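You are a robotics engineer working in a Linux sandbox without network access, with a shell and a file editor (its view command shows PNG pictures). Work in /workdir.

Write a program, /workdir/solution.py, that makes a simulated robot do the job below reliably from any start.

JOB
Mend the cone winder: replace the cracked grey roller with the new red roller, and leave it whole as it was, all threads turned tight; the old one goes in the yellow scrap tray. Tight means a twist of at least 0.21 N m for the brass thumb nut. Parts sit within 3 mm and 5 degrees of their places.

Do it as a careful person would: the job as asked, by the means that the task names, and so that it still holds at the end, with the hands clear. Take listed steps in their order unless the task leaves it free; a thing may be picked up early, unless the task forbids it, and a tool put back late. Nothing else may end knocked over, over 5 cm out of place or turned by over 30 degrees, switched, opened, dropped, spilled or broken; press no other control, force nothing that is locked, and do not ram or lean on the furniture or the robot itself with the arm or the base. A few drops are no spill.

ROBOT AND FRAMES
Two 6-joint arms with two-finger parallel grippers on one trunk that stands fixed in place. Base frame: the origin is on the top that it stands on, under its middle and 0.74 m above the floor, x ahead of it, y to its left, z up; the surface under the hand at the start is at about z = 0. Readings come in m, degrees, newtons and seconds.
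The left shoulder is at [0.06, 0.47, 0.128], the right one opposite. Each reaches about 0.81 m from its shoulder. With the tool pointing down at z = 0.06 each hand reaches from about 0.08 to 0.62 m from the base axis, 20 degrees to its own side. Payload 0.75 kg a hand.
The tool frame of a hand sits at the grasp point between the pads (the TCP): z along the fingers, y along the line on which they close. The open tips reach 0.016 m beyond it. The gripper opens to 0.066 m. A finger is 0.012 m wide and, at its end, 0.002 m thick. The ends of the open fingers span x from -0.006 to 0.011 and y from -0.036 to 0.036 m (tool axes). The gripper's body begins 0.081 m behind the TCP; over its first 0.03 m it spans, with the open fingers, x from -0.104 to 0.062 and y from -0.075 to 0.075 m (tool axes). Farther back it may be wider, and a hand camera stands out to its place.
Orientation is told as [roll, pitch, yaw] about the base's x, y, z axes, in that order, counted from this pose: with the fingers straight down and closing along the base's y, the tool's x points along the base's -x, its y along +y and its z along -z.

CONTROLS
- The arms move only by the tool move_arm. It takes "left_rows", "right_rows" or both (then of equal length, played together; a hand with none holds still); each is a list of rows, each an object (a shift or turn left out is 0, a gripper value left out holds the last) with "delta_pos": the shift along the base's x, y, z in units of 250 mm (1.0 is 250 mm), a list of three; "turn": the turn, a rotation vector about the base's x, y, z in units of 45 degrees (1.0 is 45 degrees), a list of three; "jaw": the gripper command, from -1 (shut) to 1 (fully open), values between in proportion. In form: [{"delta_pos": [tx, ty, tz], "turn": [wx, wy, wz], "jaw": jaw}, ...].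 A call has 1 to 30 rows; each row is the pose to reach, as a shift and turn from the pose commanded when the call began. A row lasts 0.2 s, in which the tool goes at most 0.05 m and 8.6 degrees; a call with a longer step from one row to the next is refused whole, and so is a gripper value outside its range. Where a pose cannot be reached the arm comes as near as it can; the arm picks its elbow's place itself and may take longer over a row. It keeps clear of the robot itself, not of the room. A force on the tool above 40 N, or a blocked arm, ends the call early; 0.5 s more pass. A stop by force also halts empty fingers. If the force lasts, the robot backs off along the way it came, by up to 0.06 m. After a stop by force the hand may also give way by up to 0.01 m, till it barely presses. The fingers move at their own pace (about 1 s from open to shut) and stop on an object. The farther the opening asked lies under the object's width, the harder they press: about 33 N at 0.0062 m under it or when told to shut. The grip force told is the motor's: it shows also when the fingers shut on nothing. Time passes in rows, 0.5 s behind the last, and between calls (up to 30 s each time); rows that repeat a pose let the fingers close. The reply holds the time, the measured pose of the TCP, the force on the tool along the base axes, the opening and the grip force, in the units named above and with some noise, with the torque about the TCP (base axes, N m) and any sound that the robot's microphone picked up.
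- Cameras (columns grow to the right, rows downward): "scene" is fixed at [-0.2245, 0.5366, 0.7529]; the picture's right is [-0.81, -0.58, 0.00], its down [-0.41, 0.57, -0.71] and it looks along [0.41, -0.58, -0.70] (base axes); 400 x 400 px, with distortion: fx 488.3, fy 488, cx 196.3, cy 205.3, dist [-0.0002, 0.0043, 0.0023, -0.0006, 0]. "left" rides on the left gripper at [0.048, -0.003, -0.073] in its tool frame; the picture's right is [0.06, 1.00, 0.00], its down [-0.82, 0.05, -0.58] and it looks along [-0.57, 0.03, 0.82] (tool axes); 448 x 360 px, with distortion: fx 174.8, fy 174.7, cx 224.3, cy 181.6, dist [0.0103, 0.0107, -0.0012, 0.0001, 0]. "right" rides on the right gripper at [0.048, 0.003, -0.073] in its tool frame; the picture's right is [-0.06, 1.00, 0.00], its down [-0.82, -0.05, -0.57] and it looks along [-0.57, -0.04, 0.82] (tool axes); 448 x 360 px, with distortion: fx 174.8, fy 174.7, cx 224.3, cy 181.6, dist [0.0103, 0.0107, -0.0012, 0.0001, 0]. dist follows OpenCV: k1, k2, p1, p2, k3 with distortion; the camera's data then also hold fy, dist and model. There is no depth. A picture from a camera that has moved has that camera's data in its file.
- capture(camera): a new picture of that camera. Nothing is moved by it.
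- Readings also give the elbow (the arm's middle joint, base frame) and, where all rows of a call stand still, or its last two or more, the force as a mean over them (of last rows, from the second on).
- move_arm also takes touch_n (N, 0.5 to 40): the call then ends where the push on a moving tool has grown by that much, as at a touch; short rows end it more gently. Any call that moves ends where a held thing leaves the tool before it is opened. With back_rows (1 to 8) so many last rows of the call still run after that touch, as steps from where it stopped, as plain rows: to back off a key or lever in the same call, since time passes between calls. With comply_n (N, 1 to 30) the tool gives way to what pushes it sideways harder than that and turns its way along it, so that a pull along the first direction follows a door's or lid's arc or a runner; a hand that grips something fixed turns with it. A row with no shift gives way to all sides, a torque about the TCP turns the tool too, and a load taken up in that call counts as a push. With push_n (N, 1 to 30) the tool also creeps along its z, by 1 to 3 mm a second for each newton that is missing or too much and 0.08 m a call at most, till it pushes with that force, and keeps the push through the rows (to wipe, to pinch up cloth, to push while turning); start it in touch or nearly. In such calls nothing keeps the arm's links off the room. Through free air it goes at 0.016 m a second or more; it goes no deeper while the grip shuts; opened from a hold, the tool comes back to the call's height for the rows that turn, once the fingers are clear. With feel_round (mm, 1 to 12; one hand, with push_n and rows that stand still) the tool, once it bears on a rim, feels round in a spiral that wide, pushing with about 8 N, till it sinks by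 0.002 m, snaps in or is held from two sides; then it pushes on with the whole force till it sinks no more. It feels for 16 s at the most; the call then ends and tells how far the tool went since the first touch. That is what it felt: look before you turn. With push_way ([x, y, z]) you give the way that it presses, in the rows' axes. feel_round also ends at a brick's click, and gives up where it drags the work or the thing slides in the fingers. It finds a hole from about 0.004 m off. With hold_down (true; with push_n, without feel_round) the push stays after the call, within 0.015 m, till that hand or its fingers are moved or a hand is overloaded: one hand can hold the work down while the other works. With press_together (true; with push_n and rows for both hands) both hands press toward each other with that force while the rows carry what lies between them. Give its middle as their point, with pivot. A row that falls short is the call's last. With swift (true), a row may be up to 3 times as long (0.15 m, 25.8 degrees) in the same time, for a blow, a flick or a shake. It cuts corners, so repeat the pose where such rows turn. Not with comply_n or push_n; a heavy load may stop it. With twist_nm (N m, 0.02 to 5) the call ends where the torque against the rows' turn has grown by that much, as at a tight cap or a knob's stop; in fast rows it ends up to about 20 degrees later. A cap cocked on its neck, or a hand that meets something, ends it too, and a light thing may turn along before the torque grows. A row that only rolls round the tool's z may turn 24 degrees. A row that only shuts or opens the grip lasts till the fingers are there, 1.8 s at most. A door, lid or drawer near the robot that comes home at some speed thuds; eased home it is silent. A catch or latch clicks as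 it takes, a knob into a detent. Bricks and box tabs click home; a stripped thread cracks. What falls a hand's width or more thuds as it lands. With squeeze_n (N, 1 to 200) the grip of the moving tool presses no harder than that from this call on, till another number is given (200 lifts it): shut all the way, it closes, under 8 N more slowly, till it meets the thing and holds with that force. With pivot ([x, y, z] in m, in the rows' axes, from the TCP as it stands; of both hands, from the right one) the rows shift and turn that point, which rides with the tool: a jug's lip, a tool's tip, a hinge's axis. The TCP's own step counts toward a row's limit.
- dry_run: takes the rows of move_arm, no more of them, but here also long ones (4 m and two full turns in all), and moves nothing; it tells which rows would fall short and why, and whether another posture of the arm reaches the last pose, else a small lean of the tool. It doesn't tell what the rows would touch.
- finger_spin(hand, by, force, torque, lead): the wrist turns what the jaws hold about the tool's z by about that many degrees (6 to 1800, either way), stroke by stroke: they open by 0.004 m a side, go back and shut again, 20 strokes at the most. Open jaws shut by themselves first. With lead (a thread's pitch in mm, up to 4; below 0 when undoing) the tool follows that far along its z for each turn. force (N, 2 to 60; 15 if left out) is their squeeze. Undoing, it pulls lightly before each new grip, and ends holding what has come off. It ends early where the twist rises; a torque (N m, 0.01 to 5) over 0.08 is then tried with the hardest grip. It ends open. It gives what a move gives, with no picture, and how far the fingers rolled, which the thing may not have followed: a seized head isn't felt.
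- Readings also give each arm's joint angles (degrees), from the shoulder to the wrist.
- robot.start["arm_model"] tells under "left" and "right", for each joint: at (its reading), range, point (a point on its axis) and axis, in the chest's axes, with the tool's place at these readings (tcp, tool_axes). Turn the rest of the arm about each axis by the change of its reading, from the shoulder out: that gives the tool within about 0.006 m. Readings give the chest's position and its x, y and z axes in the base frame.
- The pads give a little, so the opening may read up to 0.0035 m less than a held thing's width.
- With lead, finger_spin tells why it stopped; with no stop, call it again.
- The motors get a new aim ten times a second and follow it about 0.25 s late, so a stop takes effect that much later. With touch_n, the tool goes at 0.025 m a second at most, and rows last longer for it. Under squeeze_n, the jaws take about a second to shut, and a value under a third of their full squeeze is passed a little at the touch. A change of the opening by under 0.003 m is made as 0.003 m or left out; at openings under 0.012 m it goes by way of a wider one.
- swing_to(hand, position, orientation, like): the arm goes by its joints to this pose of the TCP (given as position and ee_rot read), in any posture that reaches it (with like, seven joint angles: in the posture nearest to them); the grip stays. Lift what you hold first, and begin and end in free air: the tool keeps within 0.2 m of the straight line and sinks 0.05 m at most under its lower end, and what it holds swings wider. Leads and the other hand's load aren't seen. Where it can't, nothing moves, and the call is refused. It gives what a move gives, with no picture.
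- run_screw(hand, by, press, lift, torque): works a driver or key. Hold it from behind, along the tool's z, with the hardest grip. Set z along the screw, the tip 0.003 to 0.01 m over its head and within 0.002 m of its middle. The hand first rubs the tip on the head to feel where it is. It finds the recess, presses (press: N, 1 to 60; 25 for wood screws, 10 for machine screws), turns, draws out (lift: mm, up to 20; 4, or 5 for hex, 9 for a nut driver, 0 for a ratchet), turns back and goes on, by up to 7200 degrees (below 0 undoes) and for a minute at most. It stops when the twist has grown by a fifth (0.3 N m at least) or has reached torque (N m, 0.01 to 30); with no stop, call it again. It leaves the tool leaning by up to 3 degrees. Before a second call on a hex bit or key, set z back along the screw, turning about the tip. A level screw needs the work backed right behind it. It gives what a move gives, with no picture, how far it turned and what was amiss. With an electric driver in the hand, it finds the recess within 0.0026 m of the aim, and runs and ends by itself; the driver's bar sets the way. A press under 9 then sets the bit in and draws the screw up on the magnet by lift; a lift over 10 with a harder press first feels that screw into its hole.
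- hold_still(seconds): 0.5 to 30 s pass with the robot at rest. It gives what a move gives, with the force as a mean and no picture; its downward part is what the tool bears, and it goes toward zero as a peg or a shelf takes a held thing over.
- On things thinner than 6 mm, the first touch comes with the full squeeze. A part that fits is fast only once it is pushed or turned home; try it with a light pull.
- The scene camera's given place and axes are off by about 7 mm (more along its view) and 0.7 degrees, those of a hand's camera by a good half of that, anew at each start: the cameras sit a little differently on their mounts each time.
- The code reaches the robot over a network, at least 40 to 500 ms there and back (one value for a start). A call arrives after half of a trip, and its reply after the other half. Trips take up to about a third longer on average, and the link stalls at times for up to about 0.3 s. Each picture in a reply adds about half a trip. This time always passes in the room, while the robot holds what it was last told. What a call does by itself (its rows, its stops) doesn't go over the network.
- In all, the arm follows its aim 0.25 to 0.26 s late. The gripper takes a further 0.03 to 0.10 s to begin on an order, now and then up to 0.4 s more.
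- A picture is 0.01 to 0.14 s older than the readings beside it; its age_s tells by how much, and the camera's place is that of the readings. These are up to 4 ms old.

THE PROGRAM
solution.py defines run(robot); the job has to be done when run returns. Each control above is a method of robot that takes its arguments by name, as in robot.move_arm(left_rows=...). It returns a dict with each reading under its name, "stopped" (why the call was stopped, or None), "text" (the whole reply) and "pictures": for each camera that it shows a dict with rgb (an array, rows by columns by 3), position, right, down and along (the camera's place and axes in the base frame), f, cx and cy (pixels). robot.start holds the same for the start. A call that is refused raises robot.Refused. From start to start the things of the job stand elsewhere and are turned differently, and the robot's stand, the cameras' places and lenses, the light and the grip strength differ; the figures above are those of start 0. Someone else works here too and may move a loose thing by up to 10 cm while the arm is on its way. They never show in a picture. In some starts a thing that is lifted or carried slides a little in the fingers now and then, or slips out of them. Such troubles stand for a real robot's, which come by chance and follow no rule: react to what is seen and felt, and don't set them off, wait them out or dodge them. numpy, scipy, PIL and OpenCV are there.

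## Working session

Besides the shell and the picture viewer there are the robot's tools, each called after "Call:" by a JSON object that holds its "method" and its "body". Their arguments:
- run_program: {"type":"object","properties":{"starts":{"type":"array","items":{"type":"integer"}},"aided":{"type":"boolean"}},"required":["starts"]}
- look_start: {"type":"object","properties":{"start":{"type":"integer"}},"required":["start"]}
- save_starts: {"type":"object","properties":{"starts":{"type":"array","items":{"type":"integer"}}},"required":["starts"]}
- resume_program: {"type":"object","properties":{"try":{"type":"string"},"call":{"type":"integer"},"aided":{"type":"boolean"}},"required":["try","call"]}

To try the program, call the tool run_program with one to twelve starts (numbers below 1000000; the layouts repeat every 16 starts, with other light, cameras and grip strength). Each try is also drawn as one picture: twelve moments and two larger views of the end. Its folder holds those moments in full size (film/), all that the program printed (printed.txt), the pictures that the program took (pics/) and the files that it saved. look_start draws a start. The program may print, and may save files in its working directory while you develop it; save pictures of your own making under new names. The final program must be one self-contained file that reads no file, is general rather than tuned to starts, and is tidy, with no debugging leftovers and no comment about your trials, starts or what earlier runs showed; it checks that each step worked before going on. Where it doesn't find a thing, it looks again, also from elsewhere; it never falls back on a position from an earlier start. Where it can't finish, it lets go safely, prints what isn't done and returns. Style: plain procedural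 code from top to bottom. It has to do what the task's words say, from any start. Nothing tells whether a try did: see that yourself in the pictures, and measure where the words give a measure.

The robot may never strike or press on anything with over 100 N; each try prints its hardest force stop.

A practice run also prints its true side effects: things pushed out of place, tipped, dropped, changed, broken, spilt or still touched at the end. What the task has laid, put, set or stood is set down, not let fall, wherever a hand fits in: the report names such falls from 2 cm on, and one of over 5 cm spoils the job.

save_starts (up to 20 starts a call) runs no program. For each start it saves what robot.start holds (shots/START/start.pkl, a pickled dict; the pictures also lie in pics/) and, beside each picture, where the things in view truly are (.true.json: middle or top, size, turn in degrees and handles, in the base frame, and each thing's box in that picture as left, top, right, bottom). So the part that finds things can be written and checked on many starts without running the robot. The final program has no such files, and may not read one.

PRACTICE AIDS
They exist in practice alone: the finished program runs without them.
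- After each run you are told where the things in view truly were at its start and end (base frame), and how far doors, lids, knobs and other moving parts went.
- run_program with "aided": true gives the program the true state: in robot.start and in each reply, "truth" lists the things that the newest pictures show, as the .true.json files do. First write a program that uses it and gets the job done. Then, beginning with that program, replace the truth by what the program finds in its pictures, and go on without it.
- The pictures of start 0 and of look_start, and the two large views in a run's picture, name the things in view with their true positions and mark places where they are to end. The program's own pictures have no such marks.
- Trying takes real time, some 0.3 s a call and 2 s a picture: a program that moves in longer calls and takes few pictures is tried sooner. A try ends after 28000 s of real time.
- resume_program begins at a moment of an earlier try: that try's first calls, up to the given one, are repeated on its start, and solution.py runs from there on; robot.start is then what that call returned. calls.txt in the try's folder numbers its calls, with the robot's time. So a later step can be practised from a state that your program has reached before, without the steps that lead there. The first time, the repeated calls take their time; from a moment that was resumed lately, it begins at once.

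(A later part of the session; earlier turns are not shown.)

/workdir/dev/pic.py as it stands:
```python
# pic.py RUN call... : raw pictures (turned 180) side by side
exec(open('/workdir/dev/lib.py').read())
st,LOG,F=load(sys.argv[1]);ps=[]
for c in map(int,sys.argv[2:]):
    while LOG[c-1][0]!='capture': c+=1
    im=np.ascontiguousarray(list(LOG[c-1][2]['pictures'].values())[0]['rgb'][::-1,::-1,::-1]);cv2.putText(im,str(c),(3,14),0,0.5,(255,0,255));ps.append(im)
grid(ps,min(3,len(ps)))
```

Call:
{"method": "run_program", "body": {"starts": [89,90,91,92,93,94,95,96,97,98,99,100]}}

```text
start 89: the program ran to its end; ended at 1993 s after 868 calls; force stops 0; side effects: none; picture: runs/079_start89/film.png
truly, at the start (base frame, m): blue winder base middle [0.188, 0.035, 0.052], turned -85.0 degrees; crank wheel middle [0.184, 0.08, 0.043], turned -85.0 degrees; new red roller middle [0.108, -0.241, 0.03], turned -69.0 degrees; bridge bar middle [0.19, 0.008, 0.044], turned -85.0 degrees; cream winding core middle [0.19, 0.008, 0.099], turned -85.0 degrees; brass thumb nut middle [0.144, 0.004, 0.055], turned -85.0 degrees; brass thumb nut middle [0.237, 0.012, 0.055], turned -85.0 degrees; cracked grey roller middle [0.19, 0.008, 0.042], turned -85.0 degrees; cone winder leaflet middle [0.43, -0.029, 0.133], turned -104.0 degrees; yellow scrap tray middle [0.141, 0.266, 0.013], turned -65.0 degrees; spares board middle [0.108, -0.241, 0.003], turned -69.0 degrees
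truly, at the end (base frame, m): blue winder base middle [0.187, 0.033, 0.052], turned -85.0 degrees; crank wheel middle [0.183, 0.077, 0.043], turned -85.0 degrees; new red roller middle [0.11, -0.24, 0.03], turned -69.0 degrees; bridge bar middle [0.19, -0.025, 0.039], turned -19.0 degrees; cream winding core middle [0.391, -0.551, 0.043], turned 98.0 degrees; brass thumb nut middle [0.349, -0.476, 0.008], turned -66.0 degrees; brass thumb nut middle [0.294, -0.477, 0.008], turned 23.0 degrees; cracked grey roller middle [0.189, 0.005, 0.042], turned -84.0 degrees; scrap top [0.141, 0.266, 0.004], turned -65.0 degrees; yellow scrap tray middle [0.141, 0.266, 0.013], turned -65.0 degrees; spares board middle [0.11, -0.24, 0.003], turned -69.0 degrees; blue towel middle [0.29, 0.566, 0.026], its own corners [[0.234, 0.48, 0.009], [0.267, 0.535, 0.001], [0.325, 0.65, 0.001], [0.23, 0.53, 0.014]], 16% lying open; cone winder leaflet middle [0.43, -0.029, 0.133], turned -104.0 degrees
  53   !! move_arm t=133.6 stopped=None heard: thud
  53   !! DROP core at [ 193. -186.   45.]
  55   XX go_over: the core slipped
Trouble: the core slipped.
 340   !! DROP far nut at [ 207. -224.   28.]
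 342   XX go_over: the far nut slipped
Trouble: the far nut slipped.
 648   !! DROP near nut at [ 189. -294.   26.]
 650   XX go_over: the near nut slipped
Trouble: the near nut slipped.
 747   !! DROP bar at [ 195. -178.   94.]
 749   XX go_over: the bar slipped
Trouble: the bar slipped.
 773   XX take_from_table: the fingers missed the bar
Trouble: the fingers missed the bar.
 802    XX locate: the bar is not to be seen within reach
Trouble: the bar is not to be seen within reach.
 824    XX locate: the bar is not to be seen within reach
Trouble: the bar is not to be seen within reach.
 844    XX locate: the bar is not to be seen within reach
Trouble: the bar is not to be seen within reach.
 867    XX locate: the bar is not to be seen within reach
Trouble: the bar is not to be seen within reach.
Not done: take off the bar; calibrate the left arm; put the grey roller in the tray; fit the red roller; put the bar back; screw the far nut tight; screw the near nut tight; put the cone core back; take the hand away.
cpu 73.4 calls 868 pics 138

start 90: the program ran to its end; ended at 611 s after 451 calls; force stops 0; side effects: none; picture: runs/079_start90/film.png
truly, at the start (base frame, m): blue winder base middle [0.178, 0.034, 0.052], turned -116.0 degrees; crank wheel middle [0.198, 0.075, 0.043], turned -116.0 degrees; new red roller middle [0.105, -0.246, 0.03], turned -79.0 degrees; bridge bar middle [0.166, 0.009, 0.044], turned -116.0 degrees; cream winding core middle [0.166, 0.009, 0.099], turned -116.0 degrees; brass thumb nut middle [0.124, 0.03, 0.055], turned -116.0 degrees; brass thumb nut middle [0.209, -0.011, 0.055], turned -116.0 degrees; cracked grey roller middle [0.166, 0.009, 0.042], turned -116.0 degrees; scrap top [0.214, 0.289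, 0.004], turned -100.0 degrees; cone winder leaflet middle [0.434, -0.035, 0.133], turned -93.0 degrees; yellow scrap tray middle [0.214, 0.289, 0.013], turned -100.0 degrees; spares board middle [0.105, -0.246, 0.003], turned -79.0 degrees; blue towel middle [0.29, 0.566, 0.026], its own corners [[0.234, 0.48, 0.009], [0.267, 0.535, 0.001], [0.325, 0.65, 0.001], [0.23, 0.53, 0.014]], 16% lying open
truly, at the end (base frame, m): blue winder base middle [0.178, 0.034, 0.052], turned -116.0 degrees; crank wheel middle [0.198, 0.075, 0.043], turned -116.0 degrees; new red roller middle [0.105, -0.246, 0.03], turned -79.0 degrees; bridge bar middle [0.166, 0.009, 0.044], turned -116.0 degrees; cream winding core middle [0.396, -0.559, 0.043], turned -90.0 degrees; brass thumb nut middle [0.124, 0.03, 0.055], turned -116.0 degrees; brass thumb nut middle [0.209, -0.011, 0.055], turned -116.0 degrees; cracked grey roller middle [0.166, 0.009, 0.042], turned -116.0 degrees; scrap top [0.214, 0.289, 0.004], turned -100.0 degrees; yellow scrap tray middle [0.214, 0.289, 0.013], turned -100.0 degrees; spares board middle [0.105, -0.246, 0.003], turned -79.0 degrees; blue towel middle [0.29, 0.566, 0.026], its own corners [[0.234, 0.48, 0.009], [0.267, 0.535, 0.001], [0.325, 0.65, 0.001], [0.23, 0.53, 0.014]], 16% lying open; cone winder leaflet middle [0.434, -0.035, 0.133], turned -93.0 degrees
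  57   !! DROP core at [173. -63. 115.]
  59   XX go_over: the core slipped
Trouble: the core slipped.
  99  XX check_place: the core is not where it was put
Trouble: the core is not where it was put.
 184    XX locate: the core is not to be seen within reach
Trouble: the core is not to be seen within reach.
 271    XX locate: the core is not to be seen within reach
Trouble: the core is not to be seen within reach.
 416    XX locate: the core is not to be seen within reach
Trouble: the core is not to be seen within reach.
 449    XX locate: the core is not to be seen within reach
Trouble: the core is not to be seen within reach.
Not done: take off the cone core; unscrew the far nut; unscrew the near nut; take off the bar; calibrate the left arm; put the grey roller in the tray; fit the red roller; put the bar back; screw the far nut tight; screw the near nut tight; put the cone core back; take the hand away.
cpu 51.8 calls 451 pics 79

start 91: the program ran to its end; ended at 2716 s after 1445 calls; force stops 0; side effects: none; picture: runs/079_start91/film.png
truly, at the start (base frame, m): blue winder base middle [0.169, -0.015, 0.052], turned -73.0 degrees; crank wheel middle [0.156, 0.028, 0.043], turned -73.0 degrees; new red roller middle [0.159, -0.259, 0.03], turned -74.0 degrees; bridge bar middle [0.177, -0.041, 0.044], turned -73.0 degrees; cream winding core middle [0.177, -0.041, 0.099], turned -73.0 degrees; brass thumb nut middle [0.132, -0.055, 0.055], turned -73.0 degrees; brass thumb nut middle [0.222, -0.028, 0.055], turned -73.0 degrees; cracked grey roller middle [0.177, -0.041, 0.042], turned -73.0 degrees; scrap top [0.201, 0.265, 0.004], turned -85.0 degrees; cone winder leaflet middle [0.434, -0.015, 0.133], turned -88.0 degrees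; spares board middle [0.159, -0.259, 0.003], turned -74.0 degrees; yellow scrap tray middle [0.201, 0.265, 0.013], turned -85.0 degrees
truly, at the end (base frame, m): blue winder base middle [0.17, -0.015, 0.052], turned -73.0 degrees; crank wheel middle [0.156, 0.028, 0.043], turned -73.0 degrees; new red roller middle [0.177, -0.041, 0.042], turned -53.0 degrees; bridge bar middle [0.178, -0.041, 0.044], turned -73.0 degrees; cream winding core middle [0.178, -0.041, 0.099], turned -148.0 degrees; brass thumb nut middle [0.133, -0.055, 0.055], turned 149.0 degrees; brass thumb nut middle [0.223, -0.027, 0.055], turned 117.0 degrees; cracked grey roller middle [0.203, 0.266, 0.028], turned 102.0 degrees; scrap top [0.201, 0.265, 0.004], turned -85.0 degrees; yellow scrap tray middle [0.201, 0.265, 0.013], turned -85.0 degrees; spares board middle [0.16, -0.259, 0.003], turned -74.0 degrees; cone winder leaflet middle [0.434, -0.015, 0.133], turned -88.0 degrees
  61   !! DROP core at [ 179. -153.  101.]
  63   XX go_over: the core slipped
Trouble: the core slipped.
 686  !! DROP grey roller at [195. 140.  39.]
 688  XX go_over: the grey roller slipped
Trouble: the grey roller slipped.
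 753   !! DROP red roller at [ 157. -255.   25.]
 755   XX take_from_table: the red roller slipped
Trouble: the red roller slipped.
 842    !! DROP bar at [174. -37.  69.]
 846    XX see_grip: the bar slipped
Trouble: the bar slipped.
 875   !! move_arm t=1647.8 stopped=None heard: thud
 875   !! DROP far nut at [215. -49. 110.]
 877   XX go_over: the far nut slipped
Trouble: the far nut slipped.
The far nut is tight: the wrist read 0.43 N m.
1120   !! DROP near nut at [130. -65.  63.]
1122   XX go_over: the near nut slipped
Trouble: the near nut slipped.
The near nut is tight: the wrist read 0.52 N m.
The winder is mended.
cpu 73.2 calls 1445 pics 191

start 92: the program ran to its end; ended at 2516 s after 1388 calls; force stops 0; side effects: none; picture: runs/079_start92/film.png
truly, at the start (base frame, m): blue winder base middle [0.173, 0.006, 0.052], turned -122.0 degrees; crank wheel middle [0.197, 0.045, 0.043], turned -122.0 degrees; new red roller middle [0.123, -0.224, 0.03], turned -84.0 degrees; bridge bar middle [0.159, -0.017, 0.044], turned -122.0 degrees; cream winding core middle [0.159, -0.017, 0.099], turned -122.0 degrees; brass thumb nut middle [0.119, 0.008, 0.055], turned -122.0 degrees; brass thumb nut middle [0.199, -0.042, 0.055], turned -122.0 degrees; cracked grey roller middle [0.159, -0.017, 0.042], turned -122.0 degrees; cone winder leaflet middle [0.439, -0.065, 0.133], turned -91.0 degrees; yellow scrap tray middle [0.12, 0.257, 0.013], turned -123.0 degrees; spares board middle [0.123, -0.224, 0.003], turned -84.0 degrees
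truly, at the end (base frame, m): blue winder base middle [0.174, -0.002, 0.052], turned -122.0 degrees; crank wheel middle [0.198, 0.036, 0.043], turned -122.0 degrees; new red roller middle [0.16, -0.025, 0.042], turned -112.0 degrees; bridge bar middle [0.159, -0.025, 0.044], turned -122.0 degrees; cream winding core middle [0.16, -0.025, 0.099], turned -130.0 degrees; brass thumb nut middle [0.119, 0.0, 0.055], turned -122.0 degrees; brass thumb nut middle [0.199, -0.05, 0.055], turned -109.0 degrees; cracked grey roller middle [0.105, 0.254, 0.02], turned -92.0 degrees; scrap top [0.12, 0.256, 0.004], turned -123.0 degrees; yellow scrap tray middle [0.12, 0.256, 0.013], turned -123.0 degrees; blue towel middle [0.29, 0.566, 0.026], its own corners [[0.234, 0.48, 0.009], [0.267, 0.535, 0.001], [0.325, 0.65, 0.001], [0.23, 0.53, 0.014]], 16% lying open; spares board middle [0.122, -0.224, 0.003], turned -84.0 degrees; cone winder leaflet middle [0.439, -0.065, 0.133], turned -91.0 degrees
  53   !! DROP core at [169. -89. 120.]
  55   XX go_over: the core slipped
Trouble: the core slipped.
 283   !! DROP far nut at [ 198. -165.   57.]
 285   XX go_over: the far nut slipped
Trouble: the far nut slipped.
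 497   !! move_arm t=936.1 stopped=None heard: thud
 497   !! DROP near nut at [ 156. -136.  115.]
 499   XX go_over: the near nut slipped
Trouble: the near nut slipped.
 615   !! DROP bar at [ 238. -461.   28.]
 617   XX go_over: the bar slipped
Trouble: the bar slipped.
 710  !! DROP grey roller at [143. 128.  46.]
 712  XX go_over: the grey roller slipped
Trouble: the grey roller slipped.
 778   !! DROP red roller at [ 132. -163.  104.]
 780   XX go_over: the red roller slipped
Trouble: the red roller slipped.
The far nut is tight: the wrist read 0.56 N m.
The near nut is tight: the wrist read 0.42 N m.
The winder is mended.
cpu 69.4 calls 1388 pics 185

start 93: the program ran to its end; ended at 2417 s after 1339 calls; force stops 1, the hardest at 48 N; side effects: none; picture: runs/079_start93/film.png
truly, at the start (base frame, m): blue winder base middle [0.184, -0.122, 0.052], turned -89.0 degrees; crank wheel middle [0.183, -0.077, 0.043], turned -89.0 degrees; new red roller middle [0.161, -0.335, 0.03], turned -55.0 degrees; bridge bar middle [0.184, -0.149, 0.044], turned -89.0 degrees; cream winding core middle [0.184, -0.149, 0.099], turned -89.0 degrees; brass thumb nut middle [0.137, -0.15, 0.055], turned -89.0 degrees; brass thumb nut middle [0.231, -0.148, 0.055], turned -89.0 degrees; cracked grey roller middle [0.184, -0.149, 0.042], turned -89.0 degrees; scrap top [0.104, 0.218, 0.004], turned -130.0 degrees; blue towel middle [0.29, 0.466, 0.026], its own corners [[0.234, 0.38, 0.009], [0.267, 0.435, 0.001], [0.325, 0.55, 0.001], [0.23, 0.43, 0.014]], 16% lying open; spares board middle [0.161, -0.335, 0.003], turned -55.0 degrees
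truly, at the end (base frame, m): blue winder base middle [0.183, -0.126, 0.052], turned -89.0 degrees; crank wheel middle [0.182, -0.081, 0.043], turned -89.0 degrees; new red roller middle [0.183, -0.153, 0.042], turned -56.0 degrees; bridge bar middle [0.183, -0.153, 0.044], turned -89.0 degrees; cream winding core middle [0.183, -0.153, 0.099], turned -102.0 degrees; brass thumb nut middle [0.136, -0.154, 0.055], turned -91.0 degrees; brass thumb nut middle [0.23, -0.152, 0.055], turned -143.0 degrees; cracked grey roller middle [0.102, 0.218, 0.028], turned -2.0 degrees; scrap top [0.104, 0.218, 0.004], turned -130.0 degrees; blue towel middle [0.29, 0.466, 0.026], its own corners [[0.234, 0.38, 0.009], [0.267, 0.435, 0.001], [0.325, 0.55, 0.001], [0.23, 0.43, 0.014]], 16% lying open; spares board middle [0.159, -0.334, 0.003], turned -55.0 degrees; yellow scrap tray middle [0.104, 0.218, 0.013], turned -130.0 degrees; cone winder leaflet middle [0.417, -0.056, 0.133], turned -94.0 degrees
  53   !! DROP core at [ 188. -226.  116.]
  55   XX go_over: the core slipped
Trouble: the core slipped.
 253   !! DROP far nut at [ 269. -438.   27.]
 255   XX go_over: the far nut slipped
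Trouble: the far nut slipped.
 292   !! move_arm t=560.7 stopped=stopped in row 1 (right hand): the force on the tool passed its limit at 48 N (the readings are from after the stop
 454   !! DROP near nut at [ 157. -213.   96.]
 456   XX go_over: the near nut slipped
Trouble: the near nut slipped.
 733   !! DROP red roller at [ 159. -339.   24.]
 735   XX take_from_table: the red roller slipped
Trouble: the red roller slipped.
 810   !! move_arm t=1498.9 stopped=None heard: thud
 810   !! DROP bar at [ 190. -299.  117.]
 812   XX go_over: the bar slipped
Trouble: the bar slipped.
The far nut is tight: the wrist read 0.48 N m.
The near nut is tight: the wrist read 0.50 N m.
The winder is mended.
cpu 47.8 calls 1339 pics 179

start 94: the program ran to its end; ended at 3080 s after 1647 calls; force stops 0; side effects: none; picture: runs/079_start94/film.png
truly, at the start (base frame, m): blue winder base middle [0.181, -0.075, 0.052], turned -99.0 degrees; crank wheel middle [0.189, -0.03, 0.043], turned -99.0 degrees; new red roller middle [0.181, -0.326, 0.03], turned -70.0 degrees; bridge bar middle [0.177, -0.102, 0.044], turned -99.0 degrees; cream winding core middle [0.177, -0.102, 0.099], turned -99.0 degrees; brass thumb nut middle [0.131, -0.094, 0.055], turned -99.0 degrees; brass thumb nut middle [0.224, -0.109, 0.055], turned -99.0 degrees; cracked grey roller middle [0.177, -0.102, 0.042], turned -99.0 degrees; scrap top [0.106, 0.243, 0.004], turned -111.0 degrees; blue towel middle [0.29, 0.516, 0.026], its own corners [[0.234, 0.43, 0.009], [0.267, 0.485, 0.001], [0.325, 0.6, 0.001], [0.23, 0.48, 0.014]], 16% lying open; spares board middle [0.181, -0.326, 0.003], turned -70.0 degrees; yellow scrap tray middle [0.106, 0.243, 0.013], turned -111.0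 degrees
truly, at the end (base frame, m): blue winder base middle [0.179, -0.077, 0.052], turned -100.0 degrees; crank wheel middle [0.187, -0.032, 0.043], turned -103.0 degrees; new red roller middle [0.175, -0.104, 0.042], turned -83.0 degrees; bridge bar middle [0.175, -0.105, 0.044], turned -100.0 degrees; cream winding core middle [0.175, -0.104, 0.099], turned 6.0 degrees; brass thumb nut middle [0.128, -0.096, 0.055], turned 106.0 degrees; brass thumb nut middle [0.221, -0.112, 0.055], turned 124.0 degrees; cracked grey roller middle [0.091, 0.245, 0.023], turned -81.0 degrees; scrap top [0.106, 0.243, 0.004], turned -111.0 degrees; spares board middle [0.18, -0.326, 0.003], turned -70.0 degrees; blue towel middle [0.29, 0.516, 0.026], its own corners [[0.234, 0.43, 0.009], [0.267, 0.485, 0.001], [0.325, 0.6, 0.001], [0.23, 0.48, 0.014]], 16% lying open; yellow scrap tray middle [0.106, 0.243, 0.013], turned -111.0 degrees; cone winder leaflet middle [0.422, 0.007, 0.133], turned -80.0 degrees
  54   !! DROP core at [ 221. -350.   64.]
  56   XX go_over: the core slipped
Trouble: the core slipped.
 316   !! DROP far nut at [ 208. -140.  113.]
 318   XX go_over: the far nut slipped
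Trouble: the far nut slipped.
 616   !! DROP near nut at [ 217. -342.   58.]
 618   XX go_over: the near nut slipped
Trouble: the near nut slipped.
 685   !! DROP bar at [ 185. -278.   89.]
 687   XX go_over: the bar slipped
Trouble: the bar slipped.
 808  !! DROP grey roller at [158. -26.  97.]
 810  XX go_over: the grey roller slipped
Trouble: the grey roller slipped.
1033   !! DROP red roller at [165. -99. 113.]
1035   XX go_over: the red roller slipped
Trouble: the red roller slipped.
The far nut is tight: the wrist read 0.43 N m.
The near nut is tight: the wrist read 0.43 N m.
The winder is mended.
cpu 180.0 calls 1647 pics 253

start 95: the program ran to its end; ended at 1514 s after 790 calls; force stops 0; side effects: none; picture: runs/079_start95/film.png
truly, at the start (base frame, m): blue winder base middle [0.185, -0.103, 0.052], turned -96.0 degrees; crank wheel middle [0.19, -0.059, 0.043], turned -96.0 degrees; new red roller middle [0.219, -0.371, 0.03], turned -101.0 degrees; bridge bar middle [0.182, -0.131, 0.044], turned -96.0 degrees; cream winding core middle [0.182, -0.131, 0.099], turned -96.0 degrees; brass thumb nut middle [0.135, -0.126, 0.055], turned -96.0 degrees; brass thumb nut middle [0.228, -0.136, 0.055], turned -96.0 degrees; cracked grey roller middle [0.182, -0.131, 0.042], turned -96.0 degrees; scrap top [0.218, 0.229, 0.004], turned -74.0 degrees; blue towel middle [0.29, 0.466, 0.026], its own corners [[0.234, 0.38, 0.009], [0.267, 0.435, 0.001], [0.325, 0.55, 0.001], [0.23, 0.43, 0.014]], 16% lying open; spares board middle [0.219, -0.371, 0.003], turned -101.0 degrees; yellow scrap tray middle [0.218, 0.229, 0.013], turned -74.0 degrees; cone winder leaflet middle [0.417, -0.103, 0.133], turned -92.0 degrees
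truly, at the end (base frame, m): blue winder base middle [0.185, -0.104, 0.052], turned -96.0 degrees; crank wheel middle [0.189, -0.059, 0.043], turned -96.0 degrees; new red roller middle [0.243, -0.451, 0.03], turned -101.0 degrees; bridge bar middle [0.214, -0.402, 0.019], turned 137.0 degrees; cream winding core middle [0.392, -0.555, 0.043], turned -78.0 degrees; brass thumb nut middle [0.35, -0.48, 0.008], turned 45.0 degrees; brass thumb nut middle [0.294, -0.479, 0.008], turned -114.0 degrees; cracked grey roller middle [0.182, -0.131, 0.042], turned -96.0 degrees; scrap top [0.218, 0.229, 0.004], turned -74.0 degrees; spares board middle [0.24, -0.414, 0.003], turned -107.0 degrees; blue towel middle [0.29, 0.466, 0.026], its own corners [[0.234, 0.38, 0.009], [0.267, 0.435, 0.001], [0.325, 0.55, 0.001], [0.23, 0.43, 0.014]], 16% lying open; yellow scrap tray middle [0.218, 0.229, 0.013], turned -74.0 degrees; cone winder leaflet middle [0.417, -0.103, 0.133], turned -92.0 degrees
  57   !! DROP core at [ 394. -558.   30.]
  59   XX go_over: the core slipped
Trouble: the core slipped.
 491   !! DROP near nut at [ 161. -191.  112.]
 493   XX go_over: the near nut slipped
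Trouble: the near nut slipped.
 601   !! DROP bar at [ 238. -452.   51.]
 603   XX go_over: the bar slipped
Trouble: the bar slipped.
 634   XX take_from_table: the fingers missed the bar
Trouble: the fingers missed the bar.
 656     !! move_arm t=1249.8 stopped=None right hand out of reach, approached as far as the arm can: row 5 (row 5: the arm would meet the robot's bod
 666    XX locate: the bar is not to be seen within reach
Trouble: the bar is not to be seen within reach.
 686   XX take_from_table: the fingers missed the bar
Trouble: the fingers missed the bar.
 775   XX take_from_table: the fingers missed the bar
Trouble: the fingers missed the bar.
 789    XX locate: the bar is not to be seen within reach
Trouble: the bar is not to be seen within reach.
Not done: take off the bar; calibrate the left arm; put the grey roller in the tray; fit the red roller; put the bar back; screw the far nut tight; screw the near nut tight; put the cone core back; take the hand away.
cpu 77.5 calls 790 pics 127

start 96: the program ran to its end; ended at 2802 s after 1521 calls; force stops 0; side effects: none; picture: runs/079_start96/film.png
truly, at the start (base frame, m): blue winder base middle [0.163, 0.037, 0.052], turned -79.0 degrees; crank wheel middle [0.155, 0.082, 0.043], turned -79.0 degrees; new red roller middle [0.213, -0.262, 0.03], turned -116.0 degrees; bridge bar middle [0.169, 0.01, 0.044], turned -79.0 degrees; cream winding core middle [0.169, 0.01, 0.099], turned -79.0 degrees; brass thumb nut middle [0.122, 0.002, 0.055], turned -79.0 degrees; brass thumb nut middle [0.215, 0.019, 0.055], turned -79.0 degrees; cracked grey roller middle [0.169, 0.01, 0.042], turned -79.0 degrees; scrap top [0.159, 0.291, 0.004], turned -92.0 degrees; cone winder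 leaflet middle [0.43, -0.08, 0.133], turned -85.0 degrees; spares board middle [0.213, -0.262, 0.003], turned -116.0 degrees; yellow scrap tray middle [0.159, 0.291, 0.013], turned -92.0 degrees
truly, at the end (base frame, m): blue winder base middle [0.162, 0.033, 0.052], turned -80.0 degrees; crank wheel middle [0.154, 0.077, 0.043], turned -80.0 degrees; new red roller middle [0.167, 0.006, 0.042], turned -102.0 degrees; bridge bar middle [0.167, 0.006, 0.044], turned -80.0 degrees; cream winding core middle [0.167, 0.007, 0.099], turned 55.0 degrees; brass thumb nut middle [0.121, -0.002, 0.055], turned 29.0 degrees; brass thumb nut middle [0.213, 0.015, 0.055], turned -5.0 degrees; cracked grey roller middle [0.161, 0.271, 0.028], turned 20.0 degrees; scrap top [0.159, 0.291, 0.004], turned -92.0 degrees; yellow scrap tray middle [0.159, 0.291, 0.013], turned -92.0 degrees; spares board middle [0.209, -0.26, 0.003], turned -114.0 degrees; blue towel middle [0.29, 0.566, 0.026], its own corners [[0.234, 0.48, 0.009], [0.267, 0.535, 0.001], [0.325, 0.65, 0.001], [0.23, 0.53, 0.014]], 16% lying open; cone winder leaflet middle [0.43, -0.08, 0.133], turned -85.0 degrees
truly, parts that move: left window handle turns from 0 (shut) to 90 (open) degrees: 0 at the start, 0 to 0 on the way, 0 at the end
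  54   !! DROP core at [ 188. -209.   54.]
  56   XX go_over: the core slipped
Trouble: the core slipped.
 325   !! DROP far nut at [ 215. -346.   29.]
 327   XX go_over: the far nut slipped
Trouble: the far nut slipped.
 630   !! DROP near nut at [ 155. -146.   28.]
 632   XX go_over: the near nut slipped
Trouble: the near nut slipped.
 696   !! DROP bar at [ 193. -319.   62.]
 698   XX go_over: the bar slipped
Trouble: the bar slipped.
 738   XX take_from_table: the hand did not get down to the bar
Trouble: the hand did not get down to the bar.
 829  !! DROP grey roller at [166. 293.  36.]
 831  XX go_over: the grey roller slipped
Trouble: the grey roller slipped.
 860   !! DROP red roller at [ 211. -263.   30.]
 862   XX go_over: the red roller slipped
Trouble: the red roller slipped.
The far nut is tight: the wrist read 0.50 N m.
The near nut is tight: the wrist read 0.43 N m.
The winder is mended.
cpu 60.3 calls 1521 pics 202

start 97: the program ran to its end; ended at 3374 s after 2284 calls; force stops 0; side effects: cw cone on the floor; picture: runs/079_start97/film.png
truly, at the start (base frame, m): blue winder base middle [0.139, -0.036, 0.052], turned -95.0 degrees; crank wheel middle [0.143, 0.009, 0.043], turned -95.0 degrees; new red roller middle [0.174, -0.286, 0.03], turned -99.0 degrees; bridge bar middle [0.136, -0.064, 0.044], turned -95.0 degrees; cream winding core middle [0.136, -0.064, 0.099], turned -95.0 degrees; brass thumb nut middle [0.089, -0.06, 0.055], turned -95.0 degrees; brass thumb nut middle [0.183, -0.068, 0.055], turned -95.0 degrees; cracked grey roller middle [0.136, -0.064, 0.042], turned -95.0 degrees; scrap top [0.175, 0.286, 0.004], turned -82.0 degrees; cone winder leaflet middle [0.43, -0.048, 0.133], turned -100.0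 degrees; spares board middle [0.174, -0.286, 0.003], turned -99.0 degrees; yellow scrap tray middle [0.175, 0.286, 0.013], turned -82.0 degrees
truly, at the end (base frame, m): blue winder base middle [0.137, -0.043, 0.052], turned -95.0 degrees; crank wheel middle [0.141, 0.001, 0.043], turned -95.0 degrees; new red roller middle [0.135, -0.071, 0.042], turned -105.0 degrees; bridge bar middle [0.135, -0.071, 0.044], turned -95.0 degrees; brass thumb nut middle [0.088, -0.067, 0.055], turned 36.0 degrees; brass thumb nut middle [0.182, -0.075, 0.055], turned 87.0 degrees; cracked grey roller middle [0.173, 0.286, 0.028], turned 16.0 degrees; scrap top [0.176, 0.286, 0.004], turned -82.0 degrees; yellow scrap tray middle [0.176, 0.286, 0.013], turned -82.0 degrees; spares board middle [0.176, -0.287, 0.003], turned -99.0 degrees; blue towel middle [0.29, 0.516, 0.026], its own corners [[0.234, 0.43, 0.009], [0.267, 0.485, 0.001], [0.325, 0.6, 0.001], [0.23, 0.48, 0.014]], 16% lying open; cone winder leaflet middle [0.43, -0.048, 0.133], turned -100.0 degrees
 238   !! DROP far nut at [ 189. -243.   63.]
 240   XX go_over: the far nut slipped
Trouble: the far nut slipped.
 310    !! move_arm t=629.4 stopped=stopped in row 5 (right hand): the held thing left the tool; the commanded pose is now the measured one stopped in
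 310    XX go_over: the upturned nut slipped
Trouble: the upturned nut slipped.
 339    !! move_arm t=676.1 stopped=stopped in row 5 (right hand): the held thing left the tool; the commanded pose is now the measured one stopped in
 339    XX go_over: the upturned nut slipped
Trouble: the upturned nut slipped.
 612   !! DROP near nut at [ 115. -120.  118.]
 614   XX go_over: the near nut slipped
Trouble: the near nut slipped.
 742   !! DROP bar at [ 294. -611.   29.]
 744   XX go_over: the bar slipped
Trouble: the bar slipped.
 867   !! DROP red roller at [ 173. -292.   21.]
 869   XX take_from_table: the red roller slipped
Trouble: the red roller slipped.
The far nut is tight: the wrist read 0.40 N m.
The near nut is tight: the wrist read 0.47 N m.
1478   !! DROP core at [137. -74. 112.]
1479   !! move_arm t=2867.8 stopped=None heard: thud
1480   XX go_over: the core slipped
Trouble: the core slipped.
1753    XX locate: the core is not to be seen within reach
Trouble: the core is not to be seen within reach.
1910    XX locate: the core is not to be seen within reach
Trouble: the core is not to be seen within reach.
2052    XX locate: the core is not to be seen within reach
Trouble: the core is not to be seen within reach.
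2192    XX locate: the core is not to be seen within reach
Trouble: the core is not to be seen within reach.
2283    XX locate: the core is not to be seen within reach
Trouble: the core is not to be seen within reach.
Not done: put the cone core back; take the hand away.
cpu 131.8 calls 2284 pics 261

start 98: the program ran to its end; ended at 2693 s after 1388 calls; force stops 0; side effects: none; picture: runs/079_start98/film.png
truly, at the start (base frame, m): blue winder base middle [0.175, -0.07, 0.052], turned -71.0 degrees; crank wheel middle [0.161, -0.028, 0.043], turned -71.0 degrees; new red roller middle [0.112, -0.291, 0.03], turned -78.0 degrees; bridge bar middle [0.184, -0.096, 0.044], turned -71.0 degrees; cream winding core middle [0.184, -0.096, 0.099], turned -71.0 degrees; brass thumb nut middle [0.139, -0.112, 0.055], turned -71.0 degrees; brass thumb nut middle [0.228, -0.081, 0.055], turned -71.0 degrees; cracked grey roller middle [0.184, -0.096, 0.042], turned -71.0 degrees; scrap top [0.104, 0.259, 0.004], turned -129.0 degrees; blue towel middle [0.29, 0.516, 0.026], its own corners [[0.234, 0.43, 0.009], [0.267, 0.485, 0.001], [0.325, 0.6, 0.001], [0.23, 0.48, 0.014]], 16% lying open; spares board middle [0.112, -0.291, 0.003], turned -78.0 degrees; cone winder leaflet middle [0.434, -0.06, 0.133], turned -84.0 degrees; yellow scrap tray middle [0.104, 0.259, 0.013], turned -129.0 degrees
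truly, at the end (base frame, m): blue winder base middle [0.175, -0.072, 0.052], turned -72.0 degrees; crank wheel middle [0.161, -0.029, 0.043], turned -72.0 degrees; new red roller middle [0.184, -0.098, 0.042], turned -48.0 degrees; bridge bar middle [0.184, -0.097, 0.044], turned -71.0 degrees; cream winding core middle [0.184, -0.098, 0.099], turned 94.0 degrees; brass thumb nut middle [0.139, -0.113, 0.055], turned 179.0 degrees; brass thumb nut middle [0.228, -0.083, 0.055], turned 142.0 degrees; cracked grey roller middle [0.102, 0.257, 0.028], turned 86.0 degrees; scrap top [0.104, 0.258, 0.004], turned -129.0 degrees; blue towel middle [0.29, 0.516, 0.026], its own corners [[0.234, 0.43, 0.009], [0.267, 0.485, 0.001], [0.325, 0.6, 0.001], [0.23, 0.48, 0.014]], 16% lying open; spares board middle [0.112, -0.291, 0.003], turned -78.0 degrees; yellow scrap tray middle [0.104, 0.258, 0.013], turned -129.0 degrees; cone winder leaflet middle [0.434, -0.06, 0.133], turned -84.0 degrees
  52   !! DROP core at [ 190. -226.   84.]
  54   XX go_over: the core slipped
Trouble: the core slipped.
 352   !! DROP far nut at [ 201. -261.   46.]
 354   XX go_over: the far nut slipped
Trouble: the far nut slipped.
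 546   !! DROP near nut at [ 354. -483.   26.]
 548   XX go_over: the near nut slipped
Trouble: the near nut slipped.
 690  !! DROP grey roller at [114. 216.  42.]
 692  XX go_over: the grey roller slipped
Trouble: the grey roller slipped.
 759   !! move_arm t=1494.7 stopped=None heard: thud
 759   !! DROP red roller at [ 190. -103.  111.]
 761   XX go_over: the red roller slipped
Trouble: the red roller slipped.
 899   XX put_on: the bar does not go down
Trouble: the bar does not go down.
The far nut is tight: the wrist read 0.54 N m.
The near nut is tight: the wrist read 0.45 N m.
The winder is mended.
cpu 68.1 calls 1388 pics 191

start 99: the program ran to its end; ended at 2621 s after 1321 calls; force stops 0; side effects: none; picture: runs/079_start99/film.png
truly, at the start (base frame, m): blue winder base middle [0.145, -0.065, 0.052], turned -82.0 degrees; crank wheel middle [0.139, -0.02, 0.043], turned -82.0 degrees; new red roller middle [0.142, -0.282, 0.03], turned -106.0 degrees; bridge bar middle [0.149, -0.092, 0.044], turned -82.0 degrees; cream winding core middle [0.149, -0.092, 0.099], turned -82.0 degrees; brass thumb nut middle [0.102, -0.098, 0.055], turned -82.0 degrees; brass thumb nut middle [0.195, -0.086, 0.055], turned -82.0 degrees; cracked grey roller middle [0.149, -0.092, 0.042], turned -82.0 degrees; scrap top [0.109, 0.284, 0.004], turned -77.0 degrees; cone winder leaflet middle [0.427, 0.015, 0.133], turned -81.0 degrees; spares board middle [0.142, -0.282, 0.003], turned -106.0 degrees; yellow scrap tray middle [0.109, 0.284, 0.013], turned -77.0 degrees
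truly, at the end (base frame, m): blue winder base middle [0.145, -0.066, 0.052], turned -83.0 degrees; crank wheel middle [0.139, -0.022, 0.043], turned -83.0 degrees; new red roller middle [0.148, -0.094, 0.042], turned -101.0 degrees; bridge bar middle [0.149, -0.093, 0.044], turned -83.0 degrees; cream winding core middle [0.148, -0.094, 0.099], turned -89.0 degrees; brass thumb nut middle [0.101, -0.099, 0.055], turned 138.0 degrees; brass thumb nut middle [0.195, -0.088, 0.055], turned 14.0 degrees; cracked grey roller middle [0.107, 0.286, 0.028], turned 89.0 degrees; scrap top [0.11, 0.284, 0.004], turned -77.0 degrees; blue towel middle [0.29, 0.516, 0.026], its own corners [[0.234, 0.43, 0.009], [0.267, 0.485, 0.001], [0.325, 0.6, 0.001], [0.23, 0.48, 0.014]], 16% lying open; spares board middle [0.141, -0.283, 0.003], turned -106.0 degrees; yellow scrap tray middle [0.11, 0.284, 0.013], turned -77.0 degrees; cone winder leaflet middle [0.427, 0.015, 0.133], turned -81.0 degrees
  57   !! move_arm t=118.1 stopped=None heard: thud
  57   !! DROP core at [ 175. -237.   76.]
  59   XX go_over: the core slipped
Trouble: the core slipped.
 253   !! move_arm t=525.6 stopped=None heard: thud
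 253   !! DROP far nut at [ 190. -241.   64.]
 255   XX go_over: the far nut slipped
Trouble: the far nut slipped.
 449   !! DROP near nut at [ 351. -483.   26.]
 451   XX go_over: the near nut slipped
Trouble: the near nut slipped.
 522   !! move_arm t=1068.8 stopped=None heard: thud
 522   !! DROP bar at [ 183. -266.   84.]
 524   XX go_over: the bar slipped
Trouble: the bar slipped.
 649  !! DROP grey roller at [110. 237.  47.]
 651  XX go_over: the grey roller slipped
Trouble: the grey roller slipped.
 713   !! DROP red roller at [ 145. -112.  113.]
 715   XX go_over: the red roller slipped
Trouble: the red roller slipped.
The far nut is tight: the wrist read 0.43 N m.
The near nut is tight: the wrist read 0.49 N m.
The winder is mended.
cpu 71.6 calls 1321 pics 185

start 100: the program ran to its end; ended at 2717 s after 1396 calls; force stops 0; side effects: none; picture: runs/079_start100/film.png
truly, at the start (base frame, m): blue winder base middle [0.18, 0.004, 0.052], turned -93.0 degrees; crank wheel middle [0.182, 0.049, 0.043], turned -93.0 degrees; new red roller middle [0.122, -0.272, 0.03], turned -127.0 degrees; bridge bar middle [0.178, -0.024, 0.044], turned -93.0 degrees; cream winding core middle [0.178, -0.024, 0.099], turned -93.0 degrees; brass thumb nut middle [0.131, -0.021, 0.055], turned -93.0 degrees; brass thumb nut middle [0.225, -0.026, 0.055], turned -93.0 degrees; cracked grey roller middle [0.178, -0.024, 0.042], turned -93.0 degrees; scrap top [0.156, 0.265, 0.004], turned -122.0 degrees; cone winder leaflet middle [0.438, -0.068, 0.133], turned -99.0 degrees; yellow scrap tray middle [0.156, 0.265, 0.013], turned -122.0 degrees; spares board middle [0.122, -0.272, 0.003], turned -127.0 degrees
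truly, at the end (base frame, m): blue winder base middle [0.179, 0.0, 0.052], turned -94.0 degrees; crank wheel middle [0.182, 0.045, 0.043], turned -94.0 degrees; new red roller middle [0.177, -0.028, 0.042], turned -127.0 degrees; bridge bar middle [0.177, -0.028, 0.044], turned 86.0 degrees; cream winding core middle [0.178, -0.028, 0.099], turned 101.0 degrees; brass thumb nut middle [0.131, -0.025, 0.055], turned 132.0 degrees; brass thumb nut middle [0.224, -0.031, 0.055], turned 130.0 degrees; cracked grey roller middle [0.154, 0.263, 0.028], turned 3.0 degrees; scrap top [0.157, 0.264, 0.004], turned -122.0 degrees; yellow scrap tray middle [0.157, 0.264, 0.013], turned -122.0 degrees; spares board middle [0.123, -0.272, 0.003], turned -127.0 degrees; cone winder leaflet middle [0.438, -0.068, 0.133], turned -99.0 degrees
  59   !! DROP core at [ 259. -401.   30.]
  61   XX go_over: the core slipped
Trouble: the core slipped.
 525   !! DROP near nut at [ 302. -432.   25.]
 527   XX go_over: the near nut slipped
Trouble: the near nut slipped.
 658   !! DROP grey roller at [150. 263.  23.]
 660   XX set_down: the left arm was stopped: None
Trouble: the left arm was stopped: None.
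 708   !! move_arm t=1398.0 stopped=None heard: thud
 708   !! DROP red roller at [185. -32. 113.]
 710   XX go_over: the red roller slipped
Trouble: the red roller slipped.
 796   !! DROP bar at [185. -56. 112.]
 798   XX go_over: the bar slipped
Trouble: the bar slipped.
The far nut is tight: the wrist read 0.40 N m.
The near nut is tight: the wrist read 0.43 N m.
The winder is mended.
cpu 54.3 calls 1396 pics 196
```

```bash
cd /workdir; awk '$1>=56 && $1<=125' runs/079_start90/trace.txt | cut -c1-190; python3 dev/pic.py 079_start90 64 68 72 82 90 99
```

```text
  56  set_down ['core']
  57   !! DROP core at [173. -63. 115.]
  59   XX go_over: the core slipped
  59 recover ['core']
  62  look f120 0.92/217 W [168.2 6.9 0.1 | 0.1 0.2 -116.2]
  64  look f121 0.94/276 W [168.3 6.9 -0.1 | 0.1 0.3 -116.2]
  64  seat core f127 0.55/102 [0.2 0.0 0.6 | -0.4 0.2 -0.1]
  64 park ['core']
  64  take_off ['core']
  67   look f128 0.98/277 W [168.2 6.7 -0.0 | 0.0 0.3 -116.2]
  69   look f129 1.00/247 W [168.2 6.9 -0.2 | 0.0 0.3 -116.2]
  74   slide True [-1.3 0.3 0.8 | -0.1 0.0 0.1] w 54.3 F [ 4 14  5] b 0.7 Tz 0.03
  77   settle True [0.4 -0.2 -0.0 | -0.2 0.1 0.0]
  79   look f132 1.00/141 W [168.0 6.8 -0.3 | 0.2 -0.0 -116.2] held 0.86/132 grip [0.3 -0.5 1.0 | -0.3 0.6 0.0] seat [0.3 -0.4 1.4 | 0.0 0.1 -0.1]
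  79   draw_off 
  86    slide True [-1.0 -3.6 -1.2 | -0.7 0.4 -0.0] w 34.1 F [ 0  3 -4] b 0.0 Tz 0.01
  87    look f135 0.99/141 W [167.8 6.5 -0.9 | 0.1 0.0 -116.2] held 0.90/137 grip [-1.8 -0.7 0.9 | -0.3 3.2 0.0] seat [2.4 0.2 55.1 | -0.1 2.0 -0.0]
  88  set_down ['core']
  90   carried at 27
  92   grip True f141 0.60/93 [-2.0 -0.8 1.7 | -0.4 3.0 0.0]
  96   slide False [-0.3 0.7 -11.5 | 0.2 0.4 0.1] w 34.1 F [-12   4   7] b 7.1 Tz 0.01
  99  XX check_place: the core is not where it was put
  99 recover ['core']
  99 park ['core']
  99  take_from_table ['core']
  99   locate ['core']
  99    close_in ['core']
 102     loose  none, best ['f144 0.45/45 [ 396 -561    2]', 'f174 0.45/45 [ 396 -561    2]']
 105    loose core [ 395 -560    4] 1 f212 0.50/35; core [ 395 -560    4] 1 f211 0.49/34 
 105    close_in ['core']
 107     loose  none, best ['f229 0.39/30 [ 395 -560    2]', 'f259 0.39/30 [ 396 -560    2]']
 109    loose lying core [ 126 -534    2] -132 f303 0.44/44; lying core [ 121 -532    1] -132 f310 0.42/42 
 109    close_in ['core']
 111     loose lying core [ 124 -535    3] -131 f320 0.53/40; lying core [ 124 -535    3] -131 f321 0.51/39 
```

View /workdir/pics/m.png

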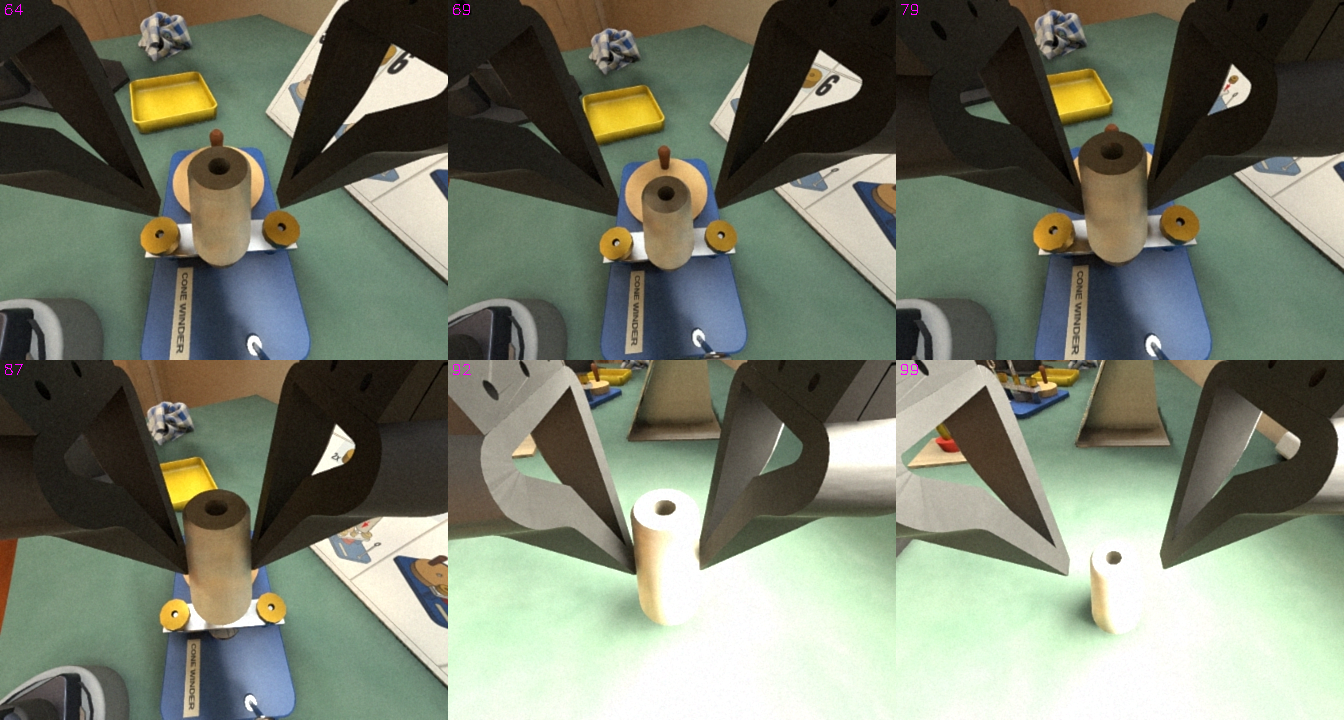

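```bash
cd /workdir; grep -n "spots\|choose" runs/079_start90/trace.txt | head -3; grep capture runs/079_start90/calls.txt | head -22 | awk '{printf "%s ",$1}'; python3 dev/pic.py 079_start90 26 28 30 32 102 105 107 109 111; ls runs/079_start90/pics | head -5
```

```text
6:  26  choose_spots 
7:  30  spots {'far nut': array([ 0.3 , -0.48]), 'near nut': array([ 0.36, -0.48]), 'bar': array([ 0.3 , -0.62]), 'core': array([ 0.4 , -0.56]), 'turning': array([ 0.5 , -0.62])}
4 6 8 11 13 15 17 20 22 24 26 28 30 33 35 46 55 56 62 64 67 69 000_left.json
000_left.png
000_right.json
000_right.png
000_scene.json
```

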